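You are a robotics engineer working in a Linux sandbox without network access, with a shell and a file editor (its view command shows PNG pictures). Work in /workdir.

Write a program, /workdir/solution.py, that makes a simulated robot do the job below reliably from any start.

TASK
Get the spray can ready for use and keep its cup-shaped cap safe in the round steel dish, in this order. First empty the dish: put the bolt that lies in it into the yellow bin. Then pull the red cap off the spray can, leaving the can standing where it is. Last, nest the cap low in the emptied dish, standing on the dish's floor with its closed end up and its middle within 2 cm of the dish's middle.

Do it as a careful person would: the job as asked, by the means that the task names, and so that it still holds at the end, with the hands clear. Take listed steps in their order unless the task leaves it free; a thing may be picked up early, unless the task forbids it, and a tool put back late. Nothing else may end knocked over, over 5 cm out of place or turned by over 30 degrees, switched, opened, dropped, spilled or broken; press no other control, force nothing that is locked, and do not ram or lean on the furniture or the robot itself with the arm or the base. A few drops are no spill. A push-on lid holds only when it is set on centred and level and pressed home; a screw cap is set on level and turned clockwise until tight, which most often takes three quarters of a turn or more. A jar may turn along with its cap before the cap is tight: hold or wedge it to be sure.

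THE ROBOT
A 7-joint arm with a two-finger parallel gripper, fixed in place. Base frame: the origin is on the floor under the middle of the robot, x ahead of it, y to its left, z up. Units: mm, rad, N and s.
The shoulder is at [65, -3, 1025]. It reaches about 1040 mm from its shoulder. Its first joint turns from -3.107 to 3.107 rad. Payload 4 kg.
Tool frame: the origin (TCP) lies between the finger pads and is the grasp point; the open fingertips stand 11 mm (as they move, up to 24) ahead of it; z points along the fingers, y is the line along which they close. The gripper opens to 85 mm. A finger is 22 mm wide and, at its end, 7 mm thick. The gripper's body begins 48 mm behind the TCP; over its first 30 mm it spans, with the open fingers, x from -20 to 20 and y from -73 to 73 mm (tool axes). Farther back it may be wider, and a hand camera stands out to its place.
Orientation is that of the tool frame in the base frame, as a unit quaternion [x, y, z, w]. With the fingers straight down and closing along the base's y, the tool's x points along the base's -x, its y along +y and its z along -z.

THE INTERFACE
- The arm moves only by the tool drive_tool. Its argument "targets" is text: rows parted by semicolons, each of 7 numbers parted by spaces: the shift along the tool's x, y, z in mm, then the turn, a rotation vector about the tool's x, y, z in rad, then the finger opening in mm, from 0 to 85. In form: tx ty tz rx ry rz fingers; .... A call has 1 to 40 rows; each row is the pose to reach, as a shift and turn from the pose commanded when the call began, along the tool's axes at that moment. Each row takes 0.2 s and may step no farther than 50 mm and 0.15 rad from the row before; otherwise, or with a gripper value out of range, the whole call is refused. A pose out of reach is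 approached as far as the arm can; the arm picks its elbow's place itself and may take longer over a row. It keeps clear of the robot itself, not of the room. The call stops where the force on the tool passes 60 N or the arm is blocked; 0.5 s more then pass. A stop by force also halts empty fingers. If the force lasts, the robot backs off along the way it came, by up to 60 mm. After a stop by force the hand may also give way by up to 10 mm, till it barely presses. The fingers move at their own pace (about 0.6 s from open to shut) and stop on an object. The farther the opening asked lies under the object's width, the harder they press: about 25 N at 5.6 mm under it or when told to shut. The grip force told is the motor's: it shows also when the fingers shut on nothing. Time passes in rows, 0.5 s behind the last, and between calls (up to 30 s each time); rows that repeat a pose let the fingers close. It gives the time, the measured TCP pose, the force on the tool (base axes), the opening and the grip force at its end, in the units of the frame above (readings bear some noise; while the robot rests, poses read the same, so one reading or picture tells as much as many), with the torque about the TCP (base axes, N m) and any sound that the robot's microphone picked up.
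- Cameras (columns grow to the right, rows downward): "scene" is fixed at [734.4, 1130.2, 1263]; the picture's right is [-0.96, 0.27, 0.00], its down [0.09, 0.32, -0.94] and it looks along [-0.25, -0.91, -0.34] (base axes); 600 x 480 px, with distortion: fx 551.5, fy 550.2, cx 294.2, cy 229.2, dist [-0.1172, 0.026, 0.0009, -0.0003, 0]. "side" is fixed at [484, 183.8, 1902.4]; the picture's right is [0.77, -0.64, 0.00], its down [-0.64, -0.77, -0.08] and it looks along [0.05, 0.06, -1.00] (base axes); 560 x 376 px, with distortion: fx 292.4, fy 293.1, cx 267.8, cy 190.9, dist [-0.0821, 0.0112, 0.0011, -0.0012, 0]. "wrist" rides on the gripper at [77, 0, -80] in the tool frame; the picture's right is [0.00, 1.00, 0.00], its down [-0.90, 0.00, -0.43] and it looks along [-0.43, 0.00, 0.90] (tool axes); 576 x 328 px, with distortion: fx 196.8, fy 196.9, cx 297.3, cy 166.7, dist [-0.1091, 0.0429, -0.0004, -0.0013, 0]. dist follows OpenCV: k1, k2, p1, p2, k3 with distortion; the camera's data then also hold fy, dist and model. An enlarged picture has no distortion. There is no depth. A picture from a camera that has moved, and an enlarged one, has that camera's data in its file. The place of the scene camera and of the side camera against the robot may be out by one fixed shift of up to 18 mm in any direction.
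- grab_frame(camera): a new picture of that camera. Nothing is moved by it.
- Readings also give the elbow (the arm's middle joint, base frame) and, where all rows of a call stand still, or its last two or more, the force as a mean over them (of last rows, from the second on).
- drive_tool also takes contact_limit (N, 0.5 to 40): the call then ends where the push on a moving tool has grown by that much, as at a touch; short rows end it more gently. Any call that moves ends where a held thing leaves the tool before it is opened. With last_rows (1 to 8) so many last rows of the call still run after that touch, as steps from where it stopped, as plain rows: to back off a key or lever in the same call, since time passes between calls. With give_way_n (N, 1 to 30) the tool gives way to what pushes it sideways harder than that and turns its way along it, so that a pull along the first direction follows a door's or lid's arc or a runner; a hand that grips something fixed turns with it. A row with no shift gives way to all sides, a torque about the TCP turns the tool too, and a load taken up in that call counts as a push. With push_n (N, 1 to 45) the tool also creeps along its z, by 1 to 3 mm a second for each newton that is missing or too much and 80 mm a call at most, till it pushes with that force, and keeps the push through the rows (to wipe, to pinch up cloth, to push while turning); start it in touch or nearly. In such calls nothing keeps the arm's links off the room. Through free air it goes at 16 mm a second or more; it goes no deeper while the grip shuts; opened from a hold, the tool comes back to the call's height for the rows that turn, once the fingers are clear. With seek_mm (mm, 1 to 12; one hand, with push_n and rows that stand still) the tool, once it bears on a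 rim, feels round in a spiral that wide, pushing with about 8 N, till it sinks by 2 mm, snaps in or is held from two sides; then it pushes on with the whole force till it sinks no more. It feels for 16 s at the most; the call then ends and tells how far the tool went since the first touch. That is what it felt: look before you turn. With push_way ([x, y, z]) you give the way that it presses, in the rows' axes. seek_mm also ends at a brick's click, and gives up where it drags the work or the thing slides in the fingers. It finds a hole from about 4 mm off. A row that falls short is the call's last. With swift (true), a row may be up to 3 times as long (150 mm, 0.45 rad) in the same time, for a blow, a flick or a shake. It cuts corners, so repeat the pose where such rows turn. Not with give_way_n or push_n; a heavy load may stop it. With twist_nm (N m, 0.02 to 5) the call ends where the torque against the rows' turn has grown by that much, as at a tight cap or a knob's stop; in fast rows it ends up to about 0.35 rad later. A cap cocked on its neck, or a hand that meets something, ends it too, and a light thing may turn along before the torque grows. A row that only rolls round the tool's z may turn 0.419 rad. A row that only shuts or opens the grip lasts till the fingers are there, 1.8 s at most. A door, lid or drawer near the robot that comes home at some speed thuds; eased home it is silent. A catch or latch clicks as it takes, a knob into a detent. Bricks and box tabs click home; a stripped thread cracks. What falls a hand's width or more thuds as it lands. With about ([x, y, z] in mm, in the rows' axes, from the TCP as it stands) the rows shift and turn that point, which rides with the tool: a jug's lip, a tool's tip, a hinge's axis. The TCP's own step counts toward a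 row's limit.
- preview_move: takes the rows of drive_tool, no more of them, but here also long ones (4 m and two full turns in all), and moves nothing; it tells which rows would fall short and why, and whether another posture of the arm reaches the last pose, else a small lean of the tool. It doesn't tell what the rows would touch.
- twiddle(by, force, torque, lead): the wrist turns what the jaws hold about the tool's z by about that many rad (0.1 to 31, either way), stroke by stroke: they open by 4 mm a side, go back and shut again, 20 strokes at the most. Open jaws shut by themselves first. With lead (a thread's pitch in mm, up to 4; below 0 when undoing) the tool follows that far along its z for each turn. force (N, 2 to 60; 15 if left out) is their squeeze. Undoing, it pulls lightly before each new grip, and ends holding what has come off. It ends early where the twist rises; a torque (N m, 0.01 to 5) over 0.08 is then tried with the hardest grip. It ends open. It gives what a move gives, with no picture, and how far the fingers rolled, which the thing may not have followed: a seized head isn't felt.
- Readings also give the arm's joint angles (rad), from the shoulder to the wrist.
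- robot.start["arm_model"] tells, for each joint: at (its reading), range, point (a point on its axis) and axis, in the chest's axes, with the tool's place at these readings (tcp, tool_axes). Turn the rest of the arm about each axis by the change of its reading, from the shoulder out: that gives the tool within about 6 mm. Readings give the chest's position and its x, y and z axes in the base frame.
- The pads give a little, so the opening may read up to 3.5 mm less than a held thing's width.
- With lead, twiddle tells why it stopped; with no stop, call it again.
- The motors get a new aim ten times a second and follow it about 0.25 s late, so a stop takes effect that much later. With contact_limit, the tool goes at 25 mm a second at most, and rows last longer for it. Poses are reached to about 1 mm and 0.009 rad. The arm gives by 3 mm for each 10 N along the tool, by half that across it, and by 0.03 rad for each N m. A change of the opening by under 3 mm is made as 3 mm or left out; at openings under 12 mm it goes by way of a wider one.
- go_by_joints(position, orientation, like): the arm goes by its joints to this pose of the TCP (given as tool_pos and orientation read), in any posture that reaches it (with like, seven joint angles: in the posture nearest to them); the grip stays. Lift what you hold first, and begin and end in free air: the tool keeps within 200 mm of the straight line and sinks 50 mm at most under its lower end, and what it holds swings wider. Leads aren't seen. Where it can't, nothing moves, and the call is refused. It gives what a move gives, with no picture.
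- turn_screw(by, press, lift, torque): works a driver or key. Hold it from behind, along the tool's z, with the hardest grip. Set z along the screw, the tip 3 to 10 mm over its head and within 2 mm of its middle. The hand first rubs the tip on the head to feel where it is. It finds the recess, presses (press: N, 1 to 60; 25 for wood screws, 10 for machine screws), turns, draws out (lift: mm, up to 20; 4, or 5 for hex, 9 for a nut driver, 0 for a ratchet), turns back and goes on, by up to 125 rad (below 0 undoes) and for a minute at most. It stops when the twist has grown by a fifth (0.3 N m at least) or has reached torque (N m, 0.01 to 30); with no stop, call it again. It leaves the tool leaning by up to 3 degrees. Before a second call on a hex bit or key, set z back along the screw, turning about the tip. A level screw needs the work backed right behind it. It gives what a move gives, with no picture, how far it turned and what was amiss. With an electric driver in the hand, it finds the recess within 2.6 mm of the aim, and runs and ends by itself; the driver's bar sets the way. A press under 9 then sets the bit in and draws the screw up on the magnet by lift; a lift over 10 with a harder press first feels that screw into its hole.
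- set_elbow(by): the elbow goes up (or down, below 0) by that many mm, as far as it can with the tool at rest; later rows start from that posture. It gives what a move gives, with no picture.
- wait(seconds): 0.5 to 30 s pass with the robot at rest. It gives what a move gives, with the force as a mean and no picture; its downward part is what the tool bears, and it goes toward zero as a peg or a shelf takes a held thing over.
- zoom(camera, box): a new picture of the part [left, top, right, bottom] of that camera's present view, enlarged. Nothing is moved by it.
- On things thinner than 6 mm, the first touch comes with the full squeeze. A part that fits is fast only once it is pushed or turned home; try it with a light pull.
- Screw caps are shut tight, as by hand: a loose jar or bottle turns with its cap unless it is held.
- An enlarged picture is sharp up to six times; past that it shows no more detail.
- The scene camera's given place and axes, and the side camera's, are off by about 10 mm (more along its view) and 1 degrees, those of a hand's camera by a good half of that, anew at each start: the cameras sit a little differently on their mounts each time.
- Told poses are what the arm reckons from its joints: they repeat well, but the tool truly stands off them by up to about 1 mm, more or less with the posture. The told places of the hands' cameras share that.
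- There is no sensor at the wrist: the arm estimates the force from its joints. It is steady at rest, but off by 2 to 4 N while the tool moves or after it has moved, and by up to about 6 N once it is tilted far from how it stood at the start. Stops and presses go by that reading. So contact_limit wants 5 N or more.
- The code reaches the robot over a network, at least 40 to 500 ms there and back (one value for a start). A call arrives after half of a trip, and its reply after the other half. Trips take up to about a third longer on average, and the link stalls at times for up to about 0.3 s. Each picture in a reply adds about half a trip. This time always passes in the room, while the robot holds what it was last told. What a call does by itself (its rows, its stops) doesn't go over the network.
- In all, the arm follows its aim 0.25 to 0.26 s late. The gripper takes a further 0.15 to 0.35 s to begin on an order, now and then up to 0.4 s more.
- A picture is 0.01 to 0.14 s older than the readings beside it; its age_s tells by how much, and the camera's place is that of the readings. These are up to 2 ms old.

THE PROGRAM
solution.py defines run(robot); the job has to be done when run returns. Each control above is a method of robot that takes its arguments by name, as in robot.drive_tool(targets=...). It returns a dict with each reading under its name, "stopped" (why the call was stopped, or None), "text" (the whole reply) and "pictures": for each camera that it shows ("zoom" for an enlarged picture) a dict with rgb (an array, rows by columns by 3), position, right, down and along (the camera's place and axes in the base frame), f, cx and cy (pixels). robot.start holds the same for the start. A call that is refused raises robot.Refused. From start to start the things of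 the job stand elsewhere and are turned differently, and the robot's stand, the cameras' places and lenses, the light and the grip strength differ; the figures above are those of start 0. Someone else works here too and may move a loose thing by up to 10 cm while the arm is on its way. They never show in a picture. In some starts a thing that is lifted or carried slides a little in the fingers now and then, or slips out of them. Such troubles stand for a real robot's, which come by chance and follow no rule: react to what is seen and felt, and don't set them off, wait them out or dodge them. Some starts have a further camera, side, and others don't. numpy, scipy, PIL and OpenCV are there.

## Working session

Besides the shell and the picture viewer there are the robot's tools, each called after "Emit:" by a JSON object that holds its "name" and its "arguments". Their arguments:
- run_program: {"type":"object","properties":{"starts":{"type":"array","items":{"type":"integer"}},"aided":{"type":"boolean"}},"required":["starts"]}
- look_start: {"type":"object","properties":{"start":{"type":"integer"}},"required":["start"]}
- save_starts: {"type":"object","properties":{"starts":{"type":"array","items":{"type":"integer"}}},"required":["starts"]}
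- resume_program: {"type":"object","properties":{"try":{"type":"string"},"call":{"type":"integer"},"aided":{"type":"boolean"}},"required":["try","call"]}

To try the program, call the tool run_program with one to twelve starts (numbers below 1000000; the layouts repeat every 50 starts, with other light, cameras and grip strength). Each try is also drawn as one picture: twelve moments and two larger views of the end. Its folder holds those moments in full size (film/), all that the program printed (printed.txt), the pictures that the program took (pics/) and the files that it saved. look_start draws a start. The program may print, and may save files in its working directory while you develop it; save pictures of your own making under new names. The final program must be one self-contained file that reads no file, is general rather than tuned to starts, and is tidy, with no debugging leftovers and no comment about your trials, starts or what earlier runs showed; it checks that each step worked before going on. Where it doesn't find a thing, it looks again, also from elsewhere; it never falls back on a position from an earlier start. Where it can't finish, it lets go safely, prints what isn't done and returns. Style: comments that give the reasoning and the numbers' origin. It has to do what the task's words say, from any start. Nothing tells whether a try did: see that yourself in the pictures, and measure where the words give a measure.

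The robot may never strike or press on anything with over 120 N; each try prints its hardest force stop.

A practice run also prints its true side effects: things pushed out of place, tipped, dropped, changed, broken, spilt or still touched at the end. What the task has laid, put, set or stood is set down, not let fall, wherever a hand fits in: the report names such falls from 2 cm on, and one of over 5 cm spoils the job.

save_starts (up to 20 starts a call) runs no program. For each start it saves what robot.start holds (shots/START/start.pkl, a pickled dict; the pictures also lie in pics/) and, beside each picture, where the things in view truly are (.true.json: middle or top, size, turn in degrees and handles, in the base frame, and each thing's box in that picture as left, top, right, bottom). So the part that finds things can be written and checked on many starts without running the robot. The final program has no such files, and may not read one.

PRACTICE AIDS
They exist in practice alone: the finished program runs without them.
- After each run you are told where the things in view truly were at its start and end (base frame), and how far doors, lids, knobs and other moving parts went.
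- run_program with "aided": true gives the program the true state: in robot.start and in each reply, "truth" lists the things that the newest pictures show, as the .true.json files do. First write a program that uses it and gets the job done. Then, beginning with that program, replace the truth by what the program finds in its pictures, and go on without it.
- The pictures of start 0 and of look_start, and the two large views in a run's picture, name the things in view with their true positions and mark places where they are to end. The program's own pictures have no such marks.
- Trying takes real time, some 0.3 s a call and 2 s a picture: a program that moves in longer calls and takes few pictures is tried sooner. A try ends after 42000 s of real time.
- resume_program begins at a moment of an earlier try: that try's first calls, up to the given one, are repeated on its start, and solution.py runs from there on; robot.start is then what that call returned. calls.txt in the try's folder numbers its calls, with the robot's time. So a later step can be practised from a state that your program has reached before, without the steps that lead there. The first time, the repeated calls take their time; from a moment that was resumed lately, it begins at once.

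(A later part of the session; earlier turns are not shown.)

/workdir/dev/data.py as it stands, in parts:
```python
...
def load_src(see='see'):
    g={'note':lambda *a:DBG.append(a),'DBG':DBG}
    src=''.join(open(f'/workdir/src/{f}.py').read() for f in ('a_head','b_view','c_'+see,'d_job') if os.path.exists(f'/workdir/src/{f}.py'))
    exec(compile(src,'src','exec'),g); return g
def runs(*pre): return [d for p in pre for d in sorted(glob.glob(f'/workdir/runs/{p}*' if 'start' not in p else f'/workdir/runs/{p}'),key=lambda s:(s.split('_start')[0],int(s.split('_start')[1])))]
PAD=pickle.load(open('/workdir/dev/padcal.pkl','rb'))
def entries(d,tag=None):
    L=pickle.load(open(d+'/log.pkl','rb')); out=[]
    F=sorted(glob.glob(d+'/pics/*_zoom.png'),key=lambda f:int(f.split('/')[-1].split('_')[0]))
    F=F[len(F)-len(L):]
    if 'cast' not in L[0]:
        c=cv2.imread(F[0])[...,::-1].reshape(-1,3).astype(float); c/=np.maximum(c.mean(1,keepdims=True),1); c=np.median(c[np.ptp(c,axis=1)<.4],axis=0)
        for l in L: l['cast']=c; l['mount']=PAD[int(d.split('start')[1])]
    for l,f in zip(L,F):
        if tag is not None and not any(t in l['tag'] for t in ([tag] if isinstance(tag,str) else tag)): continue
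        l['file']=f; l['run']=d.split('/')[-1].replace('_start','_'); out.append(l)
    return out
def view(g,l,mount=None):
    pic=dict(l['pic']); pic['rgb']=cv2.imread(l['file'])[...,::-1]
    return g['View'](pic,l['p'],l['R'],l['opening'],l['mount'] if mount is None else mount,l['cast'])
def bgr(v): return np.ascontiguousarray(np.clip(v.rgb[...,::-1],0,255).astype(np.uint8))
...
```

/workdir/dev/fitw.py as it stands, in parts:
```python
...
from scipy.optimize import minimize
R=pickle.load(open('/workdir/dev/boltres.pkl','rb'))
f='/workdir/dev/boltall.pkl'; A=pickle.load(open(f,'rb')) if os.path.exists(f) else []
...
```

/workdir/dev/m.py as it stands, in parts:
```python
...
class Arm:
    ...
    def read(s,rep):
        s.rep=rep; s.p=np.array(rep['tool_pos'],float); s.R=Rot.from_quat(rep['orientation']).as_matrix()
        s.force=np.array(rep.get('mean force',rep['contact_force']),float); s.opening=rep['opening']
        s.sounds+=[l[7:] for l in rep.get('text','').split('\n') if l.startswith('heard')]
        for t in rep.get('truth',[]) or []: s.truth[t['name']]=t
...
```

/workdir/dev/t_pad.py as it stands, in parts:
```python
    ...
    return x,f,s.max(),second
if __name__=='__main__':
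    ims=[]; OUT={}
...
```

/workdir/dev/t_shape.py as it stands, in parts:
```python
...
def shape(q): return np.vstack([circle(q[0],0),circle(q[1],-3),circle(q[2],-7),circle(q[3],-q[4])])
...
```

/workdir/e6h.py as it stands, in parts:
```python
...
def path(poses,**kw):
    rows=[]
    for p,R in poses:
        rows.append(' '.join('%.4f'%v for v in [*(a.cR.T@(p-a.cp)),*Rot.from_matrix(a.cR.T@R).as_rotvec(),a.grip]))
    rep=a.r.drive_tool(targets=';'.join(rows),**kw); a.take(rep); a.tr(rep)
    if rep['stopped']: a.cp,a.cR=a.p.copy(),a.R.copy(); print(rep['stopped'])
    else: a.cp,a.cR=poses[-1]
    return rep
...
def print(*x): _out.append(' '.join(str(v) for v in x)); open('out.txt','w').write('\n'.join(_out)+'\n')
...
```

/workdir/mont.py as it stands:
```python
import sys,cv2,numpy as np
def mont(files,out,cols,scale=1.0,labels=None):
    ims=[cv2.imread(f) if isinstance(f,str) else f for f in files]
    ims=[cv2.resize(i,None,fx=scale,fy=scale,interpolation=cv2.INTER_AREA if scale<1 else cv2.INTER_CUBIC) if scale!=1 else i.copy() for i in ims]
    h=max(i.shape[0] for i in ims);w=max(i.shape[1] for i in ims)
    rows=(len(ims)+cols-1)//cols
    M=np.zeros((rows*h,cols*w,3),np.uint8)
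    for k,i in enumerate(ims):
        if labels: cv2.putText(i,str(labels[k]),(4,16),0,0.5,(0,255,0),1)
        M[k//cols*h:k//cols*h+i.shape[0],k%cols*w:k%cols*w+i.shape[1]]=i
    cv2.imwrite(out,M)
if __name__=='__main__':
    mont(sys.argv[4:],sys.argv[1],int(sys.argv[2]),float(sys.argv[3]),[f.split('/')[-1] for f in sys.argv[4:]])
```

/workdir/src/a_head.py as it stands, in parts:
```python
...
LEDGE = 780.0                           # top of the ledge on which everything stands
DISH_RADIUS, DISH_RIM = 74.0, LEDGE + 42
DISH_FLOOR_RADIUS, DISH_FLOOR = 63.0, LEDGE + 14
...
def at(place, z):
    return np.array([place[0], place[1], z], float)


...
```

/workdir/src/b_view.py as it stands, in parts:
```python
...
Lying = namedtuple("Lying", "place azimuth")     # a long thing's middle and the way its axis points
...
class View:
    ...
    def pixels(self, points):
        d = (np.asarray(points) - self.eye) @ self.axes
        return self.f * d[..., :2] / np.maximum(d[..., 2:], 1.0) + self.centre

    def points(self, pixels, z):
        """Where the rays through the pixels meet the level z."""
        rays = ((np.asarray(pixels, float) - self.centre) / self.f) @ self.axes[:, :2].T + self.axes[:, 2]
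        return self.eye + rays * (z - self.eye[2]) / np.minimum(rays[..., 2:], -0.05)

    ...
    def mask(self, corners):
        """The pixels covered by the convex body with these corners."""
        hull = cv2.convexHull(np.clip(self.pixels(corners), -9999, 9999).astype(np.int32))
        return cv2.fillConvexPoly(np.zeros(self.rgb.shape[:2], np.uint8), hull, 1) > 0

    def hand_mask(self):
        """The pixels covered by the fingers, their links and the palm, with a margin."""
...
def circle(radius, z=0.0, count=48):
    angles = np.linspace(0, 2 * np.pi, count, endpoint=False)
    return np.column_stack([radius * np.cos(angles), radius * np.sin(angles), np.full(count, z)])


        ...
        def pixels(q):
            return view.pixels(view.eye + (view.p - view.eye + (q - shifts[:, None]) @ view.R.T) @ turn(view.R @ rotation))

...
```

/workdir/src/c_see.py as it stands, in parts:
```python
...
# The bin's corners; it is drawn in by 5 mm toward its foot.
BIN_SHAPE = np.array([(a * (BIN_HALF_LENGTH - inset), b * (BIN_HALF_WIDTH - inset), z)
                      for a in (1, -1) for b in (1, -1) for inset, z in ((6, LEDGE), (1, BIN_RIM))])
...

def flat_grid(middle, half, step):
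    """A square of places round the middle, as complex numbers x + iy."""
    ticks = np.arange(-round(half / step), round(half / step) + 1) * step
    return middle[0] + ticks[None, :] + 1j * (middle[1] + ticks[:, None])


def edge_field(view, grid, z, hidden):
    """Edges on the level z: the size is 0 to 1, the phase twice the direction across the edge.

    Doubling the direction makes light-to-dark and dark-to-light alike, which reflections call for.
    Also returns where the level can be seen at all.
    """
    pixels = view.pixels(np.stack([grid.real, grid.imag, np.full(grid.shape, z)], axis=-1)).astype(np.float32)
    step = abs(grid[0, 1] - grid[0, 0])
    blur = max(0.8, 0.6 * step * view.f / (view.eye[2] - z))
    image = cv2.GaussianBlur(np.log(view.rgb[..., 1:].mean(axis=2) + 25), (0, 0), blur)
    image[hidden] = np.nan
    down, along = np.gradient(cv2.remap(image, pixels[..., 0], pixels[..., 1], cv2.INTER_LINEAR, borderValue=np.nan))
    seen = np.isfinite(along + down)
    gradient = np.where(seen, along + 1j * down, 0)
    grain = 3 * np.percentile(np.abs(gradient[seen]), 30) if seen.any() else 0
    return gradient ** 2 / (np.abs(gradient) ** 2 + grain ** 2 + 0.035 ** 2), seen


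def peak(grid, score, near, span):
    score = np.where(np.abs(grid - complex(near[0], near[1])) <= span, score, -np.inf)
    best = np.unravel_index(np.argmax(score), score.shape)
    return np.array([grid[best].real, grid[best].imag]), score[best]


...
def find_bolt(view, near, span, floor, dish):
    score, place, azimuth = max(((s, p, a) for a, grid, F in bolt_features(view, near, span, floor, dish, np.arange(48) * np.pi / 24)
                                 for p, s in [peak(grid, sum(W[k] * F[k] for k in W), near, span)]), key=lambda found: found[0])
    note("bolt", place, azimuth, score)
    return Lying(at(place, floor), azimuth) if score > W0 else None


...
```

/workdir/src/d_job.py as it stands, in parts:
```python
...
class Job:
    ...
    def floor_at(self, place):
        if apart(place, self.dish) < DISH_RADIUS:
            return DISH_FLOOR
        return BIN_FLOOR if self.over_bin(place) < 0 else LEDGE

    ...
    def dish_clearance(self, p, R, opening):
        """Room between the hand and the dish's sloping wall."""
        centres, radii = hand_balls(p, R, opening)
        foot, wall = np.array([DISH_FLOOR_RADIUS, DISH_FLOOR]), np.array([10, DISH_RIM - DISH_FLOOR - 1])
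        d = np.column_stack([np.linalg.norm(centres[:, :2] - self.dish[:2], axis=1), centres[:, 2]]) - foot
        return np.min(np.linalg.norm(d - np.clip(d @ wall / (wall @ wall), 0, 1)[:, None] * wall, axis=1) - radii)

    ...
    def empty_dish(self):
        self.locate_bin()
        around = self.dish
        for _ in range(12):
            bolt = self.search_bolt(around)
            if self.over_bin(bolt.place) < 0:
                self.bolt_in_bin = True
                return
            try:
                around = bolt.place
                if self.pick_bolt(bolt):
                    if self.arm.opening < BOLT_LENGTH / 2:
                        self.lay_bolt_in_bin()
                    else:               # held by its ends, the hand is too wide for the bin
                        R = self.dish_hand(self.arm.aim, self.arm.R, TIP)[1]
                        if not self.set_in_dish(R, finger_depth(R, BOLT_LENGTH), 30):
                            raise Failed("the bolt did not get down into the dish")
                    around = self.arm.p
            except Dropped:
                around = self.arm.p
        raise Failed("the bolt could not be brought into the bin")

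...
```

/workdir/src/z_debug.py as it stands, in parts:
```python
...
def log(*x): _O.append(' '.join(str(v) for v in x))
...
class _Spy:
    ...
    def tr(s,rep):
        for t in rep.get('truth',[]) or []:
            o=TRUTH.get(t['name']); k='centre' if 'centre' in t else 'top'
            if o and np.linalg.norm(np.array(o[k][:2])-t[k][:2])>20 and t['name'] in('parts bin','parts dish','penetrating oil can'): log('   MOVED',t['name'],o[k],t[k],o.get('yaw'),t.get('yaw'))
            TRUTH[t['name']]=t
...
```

```bash
cd /workdir && ls runs | sed 's/_start.*//' | uniq -c | tail -16; nproc; ls -la dev; grep -h "NOTE bolt" runs/042_start{5,7,9}/out.txt | awk '{print $NF}' | sort -n | uniq -c | awk '{printf "%s×%s ",$2,$1}' | cut -c1-1500
```

```text
      6 027
      6 028
      1 029
      4 030
      1 031
      4 032
      3 033
      4 034
      8 035
      1 036
      2 037
     12 038
      2 039
      6 040
      3 041
      4 042
2
total 2244
drwxr-xr-x  2 agent agent   4096 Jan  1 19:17 .
drwxr-xr-x 10 agent agent   4096 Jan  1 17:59 ..
-rw-r--r--  1 agent agent    259 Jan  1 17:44 W.pkl
-rw-r--r--  1 agent agent 609742 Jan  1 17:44 boltall.pkl
-rw-r--r--  1 agent agent 609120 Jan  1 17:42 boltall_0.035.pkl
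-rw-r--r--  1 agent agent 609742 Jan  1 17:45 boltall_0.06.pkl
-rw-r--r--  1 agent agent 301876 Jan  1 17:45 boltres.pkl
-rw-r--r--  1 agent agent   1941 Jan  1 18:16 data.py
-rwxr-xr-x  1 agent agent    314 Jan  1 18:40 ev.sh
-rwxr-xr-x  1 agent agent    289 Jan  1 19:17 f.sh
-rw-r--r--  1 agent agent    894 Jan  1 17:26 fitw.py
-rw-r--r--  1 agent agent   1024 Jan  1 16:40 h1.py
-rwxr-xr-x  1 agent agent    207 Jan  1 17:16 lg.sh
-rw-r--r--  1 agent agent   2148 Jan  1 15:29 m.py
-rw-r--r--  1 agent agent   3189 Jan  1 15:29 p1.py
-rw-r--r--  1 agent agent   3928 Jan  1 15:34 p2.py
-rw-r--r--  1 agent agent   3995 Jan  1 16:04 p3.py
-rw-r--r--  1 agent agent   4471 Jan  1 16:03 p4.py
-rw-r--r--  1 agent agent   1535 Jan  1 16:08 p5.py
-rw-r--r--  1 agent agent   3950 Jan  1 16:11 p6.py
-rw-r--r--  1 agent agent   4420 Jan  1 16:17 p7.py
-rw-r--r--  1 agent agent   4693 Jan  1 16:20 p8.py
-rw-r--r--  1 agent agent   4847 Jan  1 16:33 p9.py
-rw-r--r--  1 agent agent   1242 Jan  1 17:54 padcal.pkl
-rw-r--r--  1 agent agent   1242 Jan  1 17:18 refcal.pkl
-rw-r--r--  1 agent agent   2155 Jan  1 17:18 refcal.py
-rw-r--r--  1 agent agent   1716 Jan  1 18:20 t_all.py
-rw-r--r--  1 agent agent   1808 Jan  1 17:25 t_bolt.py
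-rw-r--r--  1 agent agent    875 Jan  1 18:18 t_can.py
-rw-r--r--  1 agent agent    657 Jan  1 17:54 t_cap.py
-rw-r--r--  1 agent agent   1270 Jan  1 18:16 t_col.py
-rw-r--r--  1 agent agent   1431 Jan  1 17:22 t_dish.py
-rw-r--r--  1 agent agent   2938 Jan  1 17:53 t_pad.py
-rw-r--r--  1 agent agent    417 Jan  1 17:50 t_pad0.py
-rw-r--r--  1 agent agent   1227 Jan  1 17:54 t_pad2.py
-rw-r--r--  1 agent agent   1564 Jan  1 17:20 t_shape.py
-rw-r--r--  1 agent agent    795 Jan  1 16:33 tab.py
-rw-r--r--  1 agent agent    664 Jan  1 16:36 vlog.py
-rw-r--r--  1 agent agent    727 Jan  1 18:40 x_drop.py
-rw-r--r--  1 agent agent    271 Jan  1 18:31 x_flip.py
0.8×2 0.81×1 0.82×4 0.83×1 0.84×1 0.85×8 0.86×4 0.87×4 0.88×4 0.89×5 0.92×1 0.99×1 1.0×2 1.01×1 1.02×4 1.03×4 1.04×1 1.06×3 1.07×1 1.08×1 1.09×2 1.1×2 1.11×4 1.12×2 1.13×1 1.17×2 1.18×1 1.19×3 1.2×3 1.21×2 1.22×5 1.23×10 1.24×6 1.25×7 1.26×4 1.27×7 1.28×6 1.29×10 1.3×3 1.31×4 1.32×5 1.34×1 1.36×2 1.38×1 1.39×1 1.4×3 1.41×3 1.42×2 1.43×2 1.44×2 1.45×1 1.46×4 1.47×1 1.48×3 1.49×1 1.5×2 1.51×2 1.52×1 1.53×2 1.54×12 1.55×6 1.56×4 1.57×3 1.58×6 1.59×2 1.6×2 1.61×3 1.62×9 1.63×3 1.64×7 1.65×9 1.66×2 1.67×5 1.68×2 1.69×2 1.7×10 1.71×4 1.72×13 1.73×3 1.74×1 1.75×2 1.77×2 1.78×1 1.79×1 1.8×1 1.83×2 1.84×2 1.87×2 1.89×2 1.9×1 1.95×2 1.96×1 1.97×1 1.99×1 2.0×1 2.01×1 2.02×1 2.03×1 2.04×1 2.05×1 2.06×1 2.07×1 2.14×1 2.21×1 2.29×1 2.34×1 2.37×1 2.39×1 2.52×1 
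```

```bash
cd /workdir && cat > dev/t_bolt2.py <<'E'
import sys,time; sys.path.insert(0,'/workdir/dev')
from data import *
import re
g=load_src()
# montage of the close looks with the score noted
ims=[];lab=[]
for d in runs(*sys.argv[1:]):
    txt=open(d+'/out.txt').read().split('\n')
    note={}
    for i,t in enumerate(txt):
        if ' zoom ' in t:
            n=int(t.split()[0]); j=i+1
            while j<len(txt) and txt[j].startswith('   NOTE'):
                if 'NOTE bolt' in txt[j]: note[n]=txt[j]
                j+=1
    seen=[]
    for l in entries(d,('search_bolt','pick_bolt')):
        if l['n'] not in note: continue
        m=re.findall(r'-?\d+\.?\d*',note[l['n']]); x,y,az,s=map(float,m)
        if s<1.35: continue
        if any(np.hypot(x-a,y-b)<15 and t==l['tag'][:2] for a,b,t in seen): continue
        seen.append((x,y,l['tag'][:2]))
        c=np.array(l['truth']['bolt']['centre']); e=np.hypot(c[0]-x,c[1]-y)
        v=view(g,l); z=783 if c[2]<795 else 794
        T=np.arange(-50,50,.6); X,Y=np.meshgrid(T,T); P=np.stack([x+X,y-Y,np.full(X.shape,z+5)],-1); px=v.pixels(P).astype(np.float32)
        im=cv2.remap(bgr(v),px[...,0],px[...,1],cv2.INTER_LINEAR)
        cv2.putText(im,'%s %d %s'%(l['run'][4:],l['n'],l['tag'][:2]),(2,12),0,.4,(0,255,255)); cv2.putText(im,'%.2f e%.0f %d,%d'%(s,e,x,y),(2,160),0,.4,(0,255,0) if e<10 else (0,0,255))
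        ims.append(im)
print(len(ims))
while len(ims)%8: ims.append(ims[0]*0)
cv2.imwrite('/workdir/v/a.png',np.vstack([np.hstack(ims[i:i+8]) for i in range(0,min(len(ims),48),8)]))
E
python dev/t_bolt2.py 042
```

```text
50
```

View /workdir/v/a.png

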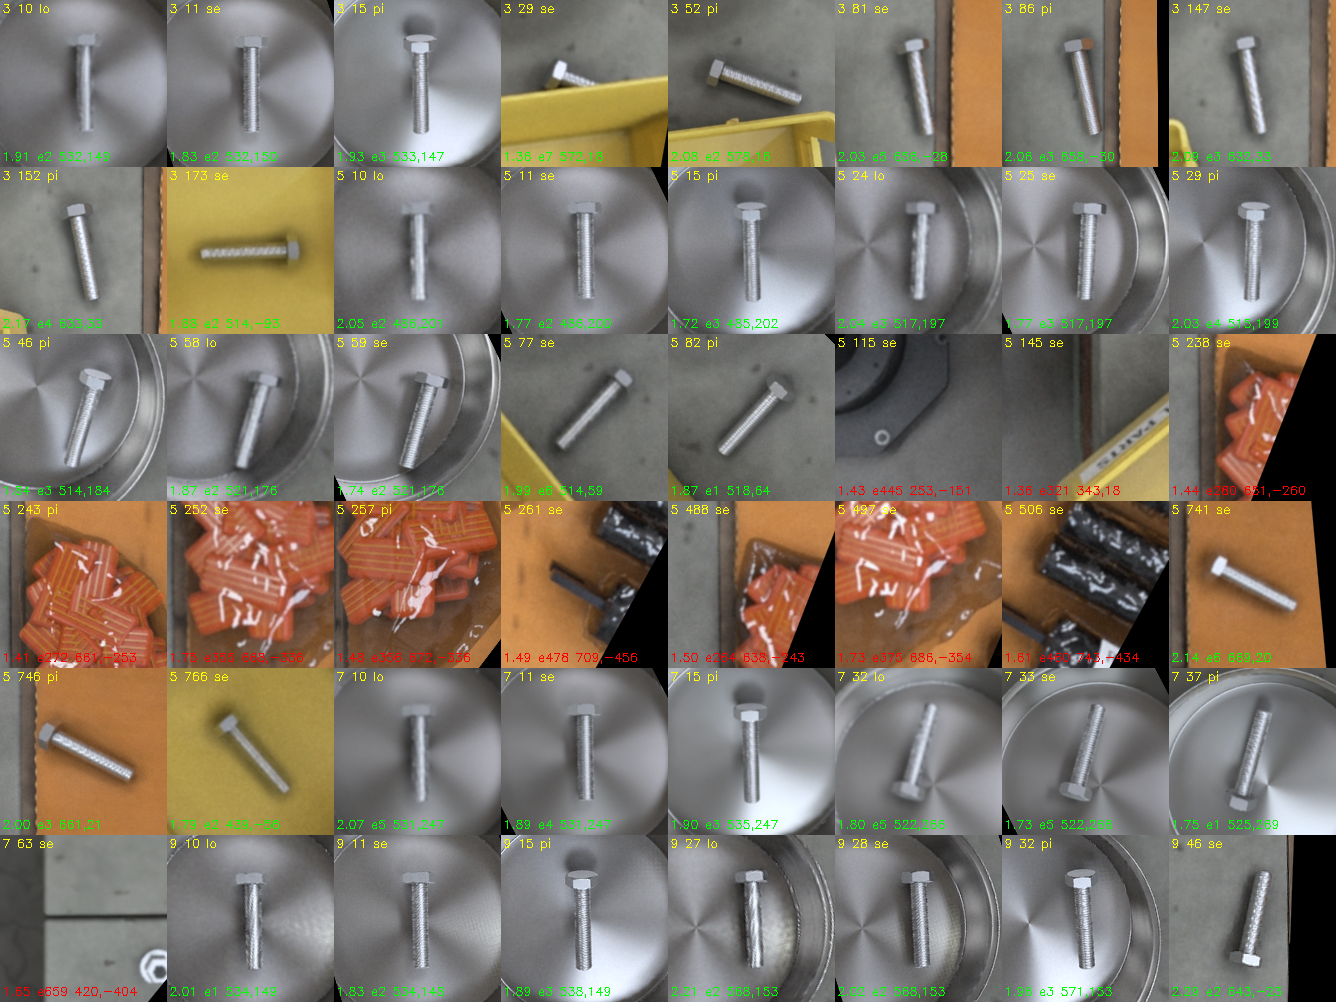

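```bash
cd /workdir && cat > dev/t_bolt.py <<'E'
import sys,time; sys.path.insert(0,'/workdir/dev')
from data import *
g=load_src(); globals().update({k:g[k] for k in ('flat_grid','at','circle','edge_field','DISH_RIM','LEDGE','DISH_FLOOR','sample')})
W=dict(Smin=.6,Smean=.6,Hmin=.9,Hx=.55,E1=-.35,E2=-.25,HS=-.3)
if os.path.exists('/workdir/dev/W2.pkl'): W=pickle.load(open('/workdir/dev/W2.pkl','rb'))
def bolt_features(view, near, span, floor, dish, azimuths):
    step = 0.8
    grid = flat_grid(near, span + 45, step)
    wall = view.mask(at(dish, 0) + np.vstack([circle(77, DISH_RIM), circle(66, LEDGE)])) & ~(
        view.mask(at(dish, 0) + circle(60, DISH_FLOOR)) & view.mask(at(dish, 0) + circle(68, DISH_RIM)))
    field, seen = edge_field(view, grid, floor + 7, view.hand_mask() | wall)
    px=view.pixels(np.stack([grid.real, grid.imag, np.full(grid.shape, floor+7)], axis=-1)).astype(np.float32)
    rgb=cv2.remap(view.rgb,px[...,0],px[...,1],cv2.INTER_LINEAR)
    light=np.log(rgb.min(axis=2)+25)
    sat=np.ptp(rgb,axis=2)/(rgb.max(axis=2)+15)
    layers = np.dstack([np.abs(field) + 0.25 * ~seen, field.real, field.imag,light]).astype(np.float32)
    centre = len(grid) // 2
    for azimuth in azimuths:
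        M = cv2.getRotationMatrix2D((centre, centre), np.degrees(azimuth), 1)
        busy, re, im, li = np.moveaxis(cv2.warpAffine(layers, M, grid.shape), -1, 0)
        sa=cv2.warpAffine(sat.astype(np.float32), M, grid.shape)
        cross = re * np.cos(2 * azimuth) + im * np.sin(2 * azimuth)
        along = busy - cross
        def zone(layer, x, y, length, width):
            mean = cv2.blur(layer, (int(length / step) | 1, int(width / step) | 1))
            return np.roll(mean, (-round(y / step), -round(x / step)), axis=(0, 1))
        S = [zone(along, x, 0, 16, 11) for x in (-12, 4, 20)]
        L=[zone(busy, 8, y, 44, 6) for y in (-13, 13)]
        core=zone(li,4,0,46,5)
        F = dict(Smin=np.min(S, 0), Smean=np.mean(S, 0), Hmin=np.minimum(*(zone(busy, -25, y, 9, 4) for y in (-8, 8))),
                 Hx=zone(cross, -25, 0, 12, 17), E1=zone(along, 38, 0, 10, 18), E2=zone(along, -40, 0, 10, 20),
                 HS=np.maximum(*(zone(busy, -25, y, 10, 6) for y in (-15, 15))),
                 Lmin=np.minimum(*L), Lmax=np.maximum(*L), Tx=zone(cross, 29, 0, 5, 8),
                 Both=np.minimum(*(zone(along, 4, y, 46, 4) for y in (-4.5, 4.5))),
                 Br=np.clip(core-np.maximum(*(zone(li,4,y,46,4) for y in (-7.5,7.5))),-.3,.3),
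                 Brm=np.clip(core-np.mean([zone(li,4,y,46,4) for y in (-7.5,7.5)],0),-.3,.3),
                 Sat=zone(sa,0,0,56,6))
        yield azimuth, complex(*near[:2]) + (grid - complex(*near[:2])) * np.exp(1j * azimuth), F
def test(a):
    d,l=a; cv2.setNumThreads(1)
    v=view(g,l); T=l['truth']['bolt']; c=np.array(T['centre']); ya=np.radians(T['yaw'])
    z=c[2]-8 if c[2]<812 else 783
    mid=v.points(np.array([v.rgb.shape[1]/2,v.rgb.shape[0]/2]),z); span=min(130,.8*288*(v.eye[2]-z)/v.f); pos=[];neg=[];flip=[]
    vis=False
    if c[2]<812:
        ends=v.pixels(c+np.outer(np.linspace(-30,30,7),g['heading'](ya))).round().astype(int); h,w=v.rgb.shape[:2]
        vis=(ends>3).all() and (ends[:,0]<w-3).all() and (ends[:,1]<h-3).all()
        if vis:
            b=l['truth']['parts bin']; bm=v.mask(g['BIN_SHAPE']@g['turn'](g['UP']*np.radians(b['yaw'])).T+at(b.get('top',b.get('centre')),0))
            inb=np.hypot(*(c[:2]-np.array(b.get('top',b.get('centre')))[:2]))<70
            vis=not (v.hand_mask()|(bm&(not inb)))[ends[:,1],ends[:,0]].any()
    for az,grid,F in bolt_features(v,mid,span,z,l['truth']['parts dish']['top'],np.arange(48)*np.pi/24):
        s=sum(W[k]*F[k] for k in W); dd=np.abs(grid-complex(*c[:2])); ins=np.abs(grid-complex(*mid[:2]))<span; da=abs(g['wrap'](az-ya))
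        for out,m in ((pos,(dd<6)&ins&(da<.13)),(neg,(dd>28)&ins),(flip,(dd<=28)&ins&((dd>10)|(da>.3)))):
            if m.any():
                i=np.argmax(np.where(m,s,-9)); out.append((s.flat[i],{k:float(F[k].flat[i]) for k in F},grid.flat[i],az))
    k=lambda x:-x[0]
    return l['run'],l['tag'][:2],l['n'],sorted(pos,key=k)[:1] if vis else [],sorted(neg,key=k)[:5],sorted(flip,key=k)[:3]
if __name__=='__main__':
    from multiprocessing import Pool
    J=[];
    for d in runs(*sys.argv[1:]):
        if not os.path.exists(d+'/log.pkl'): continue
        seen=set()
        for l in entries(d,('search_bolt','pick_bolt')):
            key=(tuple(np.round(l['p']/25)),l['box'][2]-l['box'][0]>100,tuple(np.round(np.array(l['truth']['bolt']['centre'])/10)))
            if key in seen or l['box'][2]-l['box'][0]>570 or l['p'][2]<880: continue
            seen.add(key); J.append((d,l))
    print(len(J),flush=True)
    R=Pool(2).map(test,J); pickle.dump(R,open('/workdir/dev/boltres.pkl','wb'))
    for t in ('lo','se','pi'):
        P=[r for r in R if r[1]==t and r[3]]
        if P: print(t,len(P),'pos',np.percentile([r[3][0][0] for r in P],[0,10,50]),'neg',np.percentile([r[4][0][0] for r in R if r[1]==t and r[4]],[50,90,100]),'flips',sum(r[5][0][0]>r[3][0][0] for r in P))
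E
rm -f dev/boltall*.pkl; time timeout 560 python dev/t_bolt.py 033 034 035 038 039 040 041 042
```

```text
233
lo 22 pos [1.78 1.91 2.03] neg [1.09 1.22 1.39] flips 0
se 80 pos [1.6  1.81 2.  ] neg [1.14 1.51 1.73] flips 0
pi 65 pos [1.72 1.83 1.92] neg [1.22 1.4  1.65] flips 2
real	1m35.085s
user	2m59.697s
sys	0m1.302s
```

```bash
cd /workdir && cat > dev/fitw.py <<'E'
import pickle,numpy as np,os,sys
from scipy.optimize import minimize
f='/workdir/dev/boltall.pkl'; A=pickle.load(open(f,'rb')) if os.path.exists(f) else []
if sys.argv[1]=='add':
    A+=pickle.load(open('/workdir/dev/boltres.pkl','rb')); pickle.dump(A,open(f,'wb'))
for ks in sys.argv[2:]:
    K=ks.split(',') if ks!='all' else list(A[0][4][0][1])
    X=lambda L:np.array([[e[1][k] for k in K] for e in L]).reshape(-1,len(K))
    P=X([e for r in A for e in r[3]]); N=X([e for r in A for e in r[4]]); D=np.vstack([X(r[3])-X(r[5]) for r in A if r[3]])
    def loss(w):
        return np.mean(np.logaddexp(0,-(P@w[:-1]+w[-1])))+np.mean(np.logaddexp(0,N@w[:-1]+w[-1]))+.5*np.mean(np.logaddexp(0,-D@w[:-1]))+2e-4*w[:-1]@w[:-1]
    r=minimize(loss,np.zeros(len(K)+1)); w=r.x; s=10
    W={k:round(float(v)/s,2) for k,v in zip(K,w)}; print(W,'thr %.2f loss %.3f'%(-w[-1]/s,r.fun)); pickle.dump(W,open('/workdir/dev/W2.pkl','wb'))
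    print('  pos',np.round(np.percentile(P@w[:-1]/s,[0,2,10,50]),2),'neg',np.round(np.percentile(N@w[:-1]/s,[50,90,99,100]),2),'flip',np.round(np.percentile(D@w[:-1]/s,[0,2,10]),2))
E
python dev/fitw.py add Smin,Smean,Hmin,Hx,E1,E2,HS Smin,Hmin,Hx,E1,E2,HS,Lmin,Both,Brm,Sat Smin,Hmin,Hx,E1,E2,HS,Lmin,Both Smin,Hmin,Hx,E1,E2,HS,Lmin,Brm all
```

```text
{'Smin': 0.79, 'Smean': 0.84, 'Hmin': 0.91, 'Hx': 0.62, 'E1': -0.62, 'E2': -0.4, 'HS': -0.42} thr 1.96 loss 0.140
  pos [2.   2.11 2.25 2.46] neg [1.26 1.66 1.94 2.05] flip [-0.03  0.09  0.21]
{'Smin': 1.06, 'Hmin': 0.96, 'Hx': 0.48, 'E1': -0.45, 'E2': -0.37, 'HS': -0.41, 'Lmin': -0.3, 'Both': 0.17, 'Brm': 0.62, 'Sat': -0.28} thr 1.43 loss 0.128
  pos [1.61 1.64 1.74 1.93] neg [0.87 1.1  1.36 1.52] flip [-0.04  0.08  0.2 ]
{'Smin': 1.25, 'Hmin': 0.98, 'Hx': 0.63, 'E1': -0.61, 'E2': -0.44, 'HS': -0.47, 'Lmin': -0.19, 'Both': 0.2} thr 1.62 loss 0.162
  pos [1.65 1.77 1.88 2.08] neg [1.   1.33 1.59 1.72] flip [-0.05  0.08  0.19]
{'Smin': 1.19, 'Hmin': 0.94, 'Hx': 0.44, 'E1': -0.47, 'E2': -0.37, 'HS': -0.39, 'Lmin': -0.32, 'Brm': 0.63} thr 1.46 loss 0.134
  pos [1.62 1.65 1.75 1.95] neg [0.9  1.13 1.37 1.52] flip [-0.04  0.09  0.19]
{'Smin': 0.59, 'Smean': 0.65, 'Hmin': 0.89, 'Hx': 0.46, 'E1': -0.44, 'E2': -0.3, 'HS': -0.27, 'Lmin': -0.17, 'Lmax': -0.41, 'Tx': 0.04, 'Both': 0.09, 'Br': 0.45, 'Brm': 0.31, 'Sat': -0.17} thr 1.54 loss 0.095
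  pos [1.76 1.79 1.88 2.1 ] neg [0.89 1.15 1.41 1.52] flip [-0.07  0.13  0.23]
```

```bash
cd /workdir && python dev/fitw.py no Smin,Smean,Hmin,Hx,E1,E2,HS,Lmax,Brm >/dev/null && time timeout 560 python dev/t_bolt.py 033 034 035 038 039 040 041 042 && python dev/fitw.py add Smin,Smean,Hmin,Hx,E1,E2,HS,Lmax,Brm,Sat Smin,Smean,Hmin,Hx,E1,E2,HS,Lmax,Br Smean,Hmin,Hx,E1,E2,Lmax,Brm all Smin,Smean,Hmin,Hx,E1,E2,HS,Lmax,Brm
```

```text
233
lo 22 pos [2.   2.14 2.33] neg [1.07 1.21 1.29] flips 0
se 80 pos [1.85 2.11 2.31] neg [1.17 1.55 1.69] flips 0
pi 65 pos [1.89 1.97 2.12] neg [1.23 1.38 1.6 ] flips 0
{'Smin': 0.64, 'Smean': 0.74, 'Hmin': 0.89, 'Hx': 0.49, 'E1': -0.51, 'E2': -0.33, 'HS': -0.27, 'Lmax': -0.41, 'Brm': 0.59, 'Sat': -0.2} thr 1.68 loss 0.107
  pos [1.83 1.9  2.   2.21] neg [1.06 1.31 1.58 1.72] flip [0.04 0.13 0.23]
{'Smin': 0.61, 'Smean': 0.75, 'Hmin': 0.83, 'Hx': 0.47, 'E1': -0.51, 'E2': -0.31, 'HS': -0.26, 'Lmax': -0.46, 'Br': 0.61} thr 1.57 loss 0.103
  pos [1.75 1.81 1.88 2.12] neg [0.9  1.19 1.45 1.57] flip [0.04 0.12 0.22]
{'Smean': 1.31, 'Hmin': 0.77, 'Hx': 0.39, 'E1': -0.53, 'E2': -0.35, 'Lmax': -0.57, 'Brm': 0.62} thr 1.64 loss 0.134
  pos [1.77 1.83 1.94 2.15] neg [1.07 1.33 1.56 1.74] flip [-0.02  0.15  0.22]
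{'Smin': 0.57, 'Smean': 0.67, 'Hmin': 0.87, 'Hx': 0.48, 'E1': -0.44, 'E2': -0.31, 'HS': -0.27, 'Lmin': -0.21, 'Lmax': -0.42, 'Tx': 0.05, 'Both': 0.12, 'Br': 0.46, 'Brm': 0.3, 'Sat': -0.19} thr 1.53 loss 0.095
  pos [1.75 1.78 1.87 2.1 ] neg [0.88 1.15 1.4  1.53] flip [-0.08  0.13  0.23]
{'Smin': 0.66, 'Smean': 0.76, 'Hmin': 0.88, 'Hx': 0.48, 'E1': -0.52, 'E2': -0.34, 'HS': -0.28, 'Lmax': -0.43, 'Brm': 0.58} thr 1.72 loss 0.108
  pos [1.86 1.94 2.03 2.26] neg [1.09 1.35 1.61 1.72] flip [0.04 0.13 0.23]
real	1m14.482s
user	2m22.466s
sys	0m1.183s
```

```bash
cd /workdir && python - <<'E'
s=open('src/c_see.py').read()
i=s.index('def bolt_features')
s=s[:i]+'''def find_bolt(view, near, span, floor, dish, least):
    """By a template that is turned all round: a straight, light shank with calm ground beside
    and beyond it, and a wider head at one end.

    The weights were fitted to labelled pictures of the bolt and of the clutter round it:
    the bolt in full view scores 1.75 or more, cracks, rims and other parts 1.57 at most.
    """
    step = 0.8
    grid = flat_grid(near, span + 45, step)
    dish_wall = view.mask(at(dish, 0) + np.vstack([circle(77, DISH_RIM), circle(66, LEDGE)])) & ~(
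        view.mask(at(dish, 0) + circle(60, DISH_FLOOR)) & view.mask(at(dish, 0) + circle(68, DISH_RIM)))
    field, seen = edge_field(view, grid, floor + 7, view.hand_mask() | dish_wall)
    lightness = flatten(view, np.log(view.rgb.min(axis=2) + 25), grid, floor + 7)
    layers = np.dstack([np.abs(field) + 0.25 * ~seen, field.real, field.imag, np.nan_to_num(lightness)]).astype(np.float32)

    def zone(layer, x, y, length, width):
        """Mean of a box that lies at x along the bolt, toward its tip, and at y across it."""
        mean = cv2.blur(layer, (int(length / step) | 1, int(width / step) | 1))
        return np.roll(mean, (-round(y / step), -round(x / step)), axis=(0, 1))

    found, middle = [], complex(near[0], near[1])
    for azimuth in np.arange(48) * np.pi / 24:
        turning = cv2.getRotationMatrix2D((len(grid) // 2,) * 2, np.degrees(azimuth), 1)
        edges, real, imag, light = np.moveaxis(cv2.warpAffine(layers, turning, grid.shape), -1, 0)
        crosswise = real * np.cos(2 * azimuth) + imag * np.sin(2 * azimuth)
        lengthwise = edges - crosswise
        thirds = [zone(lengthwise, x, 0, 16, 11) for x in (-12, 4, 20)]
        gleam = zone(light, 4, 0, 46, 5) - np.maximum(*(zone(light, 4, y, 46, 4) for y in (-7.5, 7.5)))
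        shank = 0.6 * np.min(thirds, axis=0) + 0.75 * np.mean(thirds, axis=0) + 0.6 * np.clip(gleam, -0.3, 0.3)
        head = 0.85 * np.minimum(*(zone(edges, -25, y, 9, 4) for y in (-8, 8))) + 0.45 * zone(crosswise, -25, 0, 12, 17)
        beyond = 0.5 * zone(lengthwise, 38, 0, 10, 18) + 0.3 * zone(lengthwise, -40, 0, 10, 20)
        beside = (0.25 * np.maximum(*(zone(edges, -25, y, 10, 6) for y in (-15, 15)))
                  + 0.45 * np.maximum(*(zone(edges, 8, y, 44, 6) for y in (-13, 13))))
        place, score = peak(middle + (grid - middle) * np.exp(1j * azimuth), shank + head - beyond - beside, near, span)
        found.append((score, Lying(at(place, floor), azimuth)))
    score, bolt = max(found, key=lambda option: option[0])
    note("bolt", bolt.place[:2], bolt.azimuth, score)
    return bolt if score > least else None


'''
old=s[s.index('def edge_field'):s.index('def peak')]
new='''def flatten(view, image, grid, z):
    """The image as it lies on the grid's places at the level z; NaN where the picture ends."""
    pixels = view.pixels(np.stack([grid.real, grid.imag, np.full(grid.shape, z)], axis=-1)).astype(np.float32)
    return cv2.remap(image, pixels[..., 0], pixels[..., 1], cv2.INTER_LINEAR, borderValue=np.nan)


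def edge_field(view, grid, z, hidden):
    """Edges on the level z: the size is 0 to 1, the phase twice the direction across the edge.

    Doubling the direction makes light-to-dark and dark-to-light alike, which reflections call for.
    An edge counts from three times the picture's grain. Also returns where the level can be seen.
    """
    step = abs(grid[0, 1] - grid[0, 0])
    blur = max(0.8, 0.6 * step * view.f / (view.eye[2] - z))
    image = cv2.GaussianBlur(np.log(view.rgb[..., 1:].mean(axis=2) + 25), (0, 0), blur)
    image[hidden] = np.nan
    down, along = np.gradient(flatten(view, image, grid, z))
    seen = np.isfinite(along + down)
    gradient = np.where(seen, along + 1j * down, 0)
    grain = 3 * np.percentile(np.abs(gradient[seen]), 30) if seen.any() else 0
    return gradient ** 2 / (np.abs(gradient) ** 2 + grain ** 2 + 0.035 ** 2), seen


'''
s=s.replace(old,new)
open('src/c_see.py','w').write(s)
E
cat > mk <<'E'
#!/bin/bash
# mk see [final | "extra code"]
cd /workdir
if [ "$2" = final ]; then cat src/a_head.py src/b_view.py src/c_$1.py src/d_job.py | grep -vE '^ *note\(' > solution.py
else (cat src/a_head.py src/b_view.py src/c_$1.py src/d_job.py src/z_debug.py; echo -e "$2") > solution.py; fi
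python -c "import ast;ast.parse(open('solution.py').read())"
E
grep -n -B4 "let_go" runs/042_start3/out.txt | grep -v NOTE | sed -E 's/ +/ /g' | cut -c1-190 | head -24
```

```text
114-86 zoom pick_bolt/empty_dish
116-87 138s _follow/pick_bolt [646.1 -30. 957.6] F [0.3 0.6 0.1] o 76.4 0.0 j [-0. 1.1 0. 0.3 0. 2.1 0.1] b [661, -32, 788]/60 
117-88 139s _follow/fingers [646.4 -30.1 958.3] F [-0.4 1.8 0.1] o 85.1 0.0 j [-0. 1.1 0. 0.3 0. 2.1 0.1] l [511, 511, 933]/0 c [511, 511, 861]/0 
118:89 141s _follow/let_go [ 578.5 -26.5 1042.2] F [-0.7 0.4 0.7] o 85.1 0.0 j [-0. 0.8 0.1 0.7 0. 2. 0.2] l [511, 511, 933]/0 c [511, 511, 861]/0 
--
330-251 412s _follow/fingers [533. 151.2 827.6] F [-0.1 0.9 -0.1] o 75.6 0.0 j [ 0.7 1.2 0.8 0.9 -0.4 1.8 0.7] l [531, 146, 827]/90 c [510, 513, 861]/0 
331-252 414s _follow/set_in_dish [533.2 151.2 887.6] F [0.4 0.3 0. ] o 75.3 0.1 j [ 0.7 1.1 0.8 0.8 -0.3 1.9 0.7] l [532, 146, 827]/90 c [510, 513, 861]/0 
332-253 416s _follow/rise [525.3 147.5 984.2] F [-0.7 -0.3 -0.1] o 75.6 0.0 j [ 0.6 1. 0.4 0.7 -0. 2.1 0.6] l [532, 146, 827]/90 c [510, 513, 861]/0 
333-254 418s _follow/fingers [525.3 147.5 984.2] F [-0.6 -0.2 -0.1] o 85.1 0.0 j [ 0.6 1. 0.4 0.7 -0. 2.1 0.6] l [532, 146, 827]/90 c [510, 513, 861]/0 
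334:255 418s _follow/let_go [525.3 147.4 984.2] F [-0.7 -0.3 0. ] o 85.1 0.0 j [ 0.6 1. 0.4 0.7 -0. 2.1 0.6] l [532, 146, 827]/90 c [510, 513, 861]/0 
```

```bash
cd /workdir && awk '$1>=82 && $1<=88' runs/042_start3/out.txt | sed -E 's/ +/ /g' | cut -c1-190; echo; awk '$1>=243 && $1<=253' runs/042_start3/out.txt | sed -E 's/ +/ /g' | cut -c1-190; grep -n -i -m3 -A12 "^ *87\b" runs/042_start3/calls.txt | cut -c1-200 | head -5; cat runs/042_start3/printed.txt | head
```

```text
82 zoom search_bolt/empty_dish
83 134s swing/hover [ 587.7 -27.8 1041.7] F [-0.7 0.1 -0.2] o 85.1 0.0 j [-0. 0.9 -0. 0.6 0. 2. 0. ] b [661, -32, 788]/60 
84 135s _follow/swing [ 587.5 -28.9 1040.5] F [-0.7 0.3 0.2] o 85.1 0.0 j [-0. 0.9 -0. 0.6 0. 2. 0.1] b [661, -32, 788]/60 
85 136s _follow/hover [617.4 -30. 970.2] F [-0.8 0.1 0. ] o 85.1 0.1 j [-0. 1. -0. 0.6 0. 1.9 0.1] b [661, -32, 788]/60 
86 zoom pick_bolt/empty_dish
87 138s _follow/pick_bolt [646.1 -30. 957.6] F [0.3 0.6 0.1] o 76.4 0.0 j [-0. 1.1 0. 0.3 0. 2.1 0.1] b [661, -32, 788]/60 
88 139s _follow/fingers [646.4 -30.1 958.3] F [-0.4 1.8 0.1] o 85.1 0.0 j [-0. 1.1 0. 0.3 0. 2.1 0.1] l [511, 511, 933]/0 c [511, 511, 861]/0 

243 396s _follow/fetch_cap [547.6 309.4 866.9] F [-0.8 1.2 0.9] o 84.8 0.1 j [ 0.7 0.7 0.4 2.2 -2.5 0.8 2.7] l [548, 308, 803]/180 c [510, 513, 861]/0 
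244 399s _follow/fetch_cap [547.3 309.8 806.8] F [-1.1 3.2 1.2] o 84.8 0.0 j [ 0.7 0.9 0.5 2.2 -2.6 1. 2.7] l [548, 308, 803]/180 c [510, 513, 861]/0 
245 401s _follow/fingers [546.9 309.7 807.6] F [-1.6 2.6 1.1] o 59.1 18.5 j [ 0.7 0.9 0.5 2.2 -2.6 1. 2.7] l [547, 310, 803]/180 c [510, 513, 861]/0 
246 402s _follow/carry [546.9 309.6 872. ] F [-1.2 2. -0.5] o 59.1 17.7 j [ 0.8 0.7 0.5 2.2 -2.4 0.8 2.6] l [547, 310, 867]/180 c [510, 513, 861]/0 
247 406s _follow/carry [533. 151. 871.7] F [0.9 1. 1.3] o 59.1 17.2 j [ 0.7 1.1 0.8 0.9 -0.3 1.9 0.7] l [530, 148, 872]/90 c [510, 513, 861]/0 
248 407s _follow/touch_down [533.1 151.2 855.7] F [0.4 0.4 1.3] o 59.1 17.8 j [ 0.7 1.2 0.8 0.9 -0.3 1.8 0.7] l [530, 148, 856]/90 c [510, 513, 861]/0 
249 410s _follow/touch_down [533.1 151. 826.6] F [ 0. -0.6 1.5] o 59.1 17.2 j [ 0.7 1.2 0.8 0.9 -0.4 1.8 0.7] l [530, 148, 827]/90 c [510, 513, 861]/0 STOP stopped in row 9: the force on the
250 411s _follow/set_in_dish [533. 151.2 827.6] F [-0.1 0.9 -0.1] o 59.1 17.2 j [ 0.7 1.2 0.8 0.9 -0.4 1.8 0.7] l [530, 148, 827]/90 c [510, 513, 861]/0 
251 412s _follow/fingers [533. 151.2 827.6] F [-0.1 0.9 -0.1] o 75.6 0.0 j [ 0.7 1.2 0.8 0.9 -0.4 1.8 0.7] l [531, 146, 827]/90 c [510, 513, 861]/0 
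252 414s _follow/set_in_dish [533.2 151.2 887.6] F [0.4 0.3 0. ] o 75.3 0.1 j [ 0.7 1.1 0.8 0.8 -0.3 1.9 0.7] l [532, 146, 827]/90 c [510, 513, 861]/0 
253 416s _follow/rise [525.3 147.5 984.2] F [-0.7 -0.3 -0.1] o 75.6 0.0 j [ 0.6 1. 0.4 0.7 -0. 2.1 0.6] l [532, 146, 827]/90 c [510, 513, 861]/0 
87:87 137.6 s drive_tool
88-88 139.4 s drive_tool
89-89 141.4 s drive_tool
90-90 143.5 s drive_tool
91-91 146.8 s go_by_joints
Trouble: the arm does not reach the place
Trouble: the arm does not reach the place
Done: the bolt lies in the bin, the can stands open, and the cap is nested in the dish.
```

```bash
cd /workdir && cat > dev/t_b3.py <<'E'
import sys; sys.path.insert(0,'/workdir/dev')
from data import *
W=dict(Smin=.6,Smean=.75,Hmin=.85,Hx=.45,E1=-.5,E2=-.3,HS=-.25,Lmax=-.45,Br=.6)
R=pickle.load(open('/workdir/dev/boltres.pkl','rb')); E={}
for d in runs('033','034','035','038','039','04'):
    if os.path.exists(d+'/log.pkl'):
        for l in entries(d,('search_bolt','pick_bolt')): E[l['run'],l['n']]=l
out={}
for r in R:
    T=E[r[0],r[2]]['truth']; b=T['parts bin']; bc=np.array(b.get('top',b.get('centre'))[:2]); ya=np.radians(b['yaw']); dc=np.array(T['parts dish']['top'][:2])
    for kind,L in (('pos',r[3]),('neg',r[4])):
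        for e in L:
            p=np.array([e[2].real,e[2].imag]); d=p-bc; a=abs(d@[np.cos(ya),np.sin(ya)]); c=abs(d@[-np.sin(ya),np.cos(ya)])
            reg='dish' if np.linalg.norm(p-dc)<74 else 'bin' if (a<117 and c<75) else 'else'
            out.setdefault((reg,kind),[]).append(sum(W[k]*e[1][k] for k in W))
for k in sorted(out): print(k,len(out[k]),np.percentile(out[k],[0,5,50,95,100]))
E
python dev/t_b3.py
```

```text
('bin', 'neg') 125 [0.62 0.69 0.8  1.15 1.26]
('bin', 'pos') 28 [1.86 2.08 2.35 2.62 2.78]
('dish', 'neg') 654 [0.4  0.69 0.88 1.18 1.51]
('dish', 'pos') 120 [1.77 1.84 2.04 2.3  2.39]
('else', 'neg') 386 [0.43 0.74 1.05 1.44 1.59]
('else', 'pos') 19 [2.04 2.07 2.28 2.54 2.59]
```

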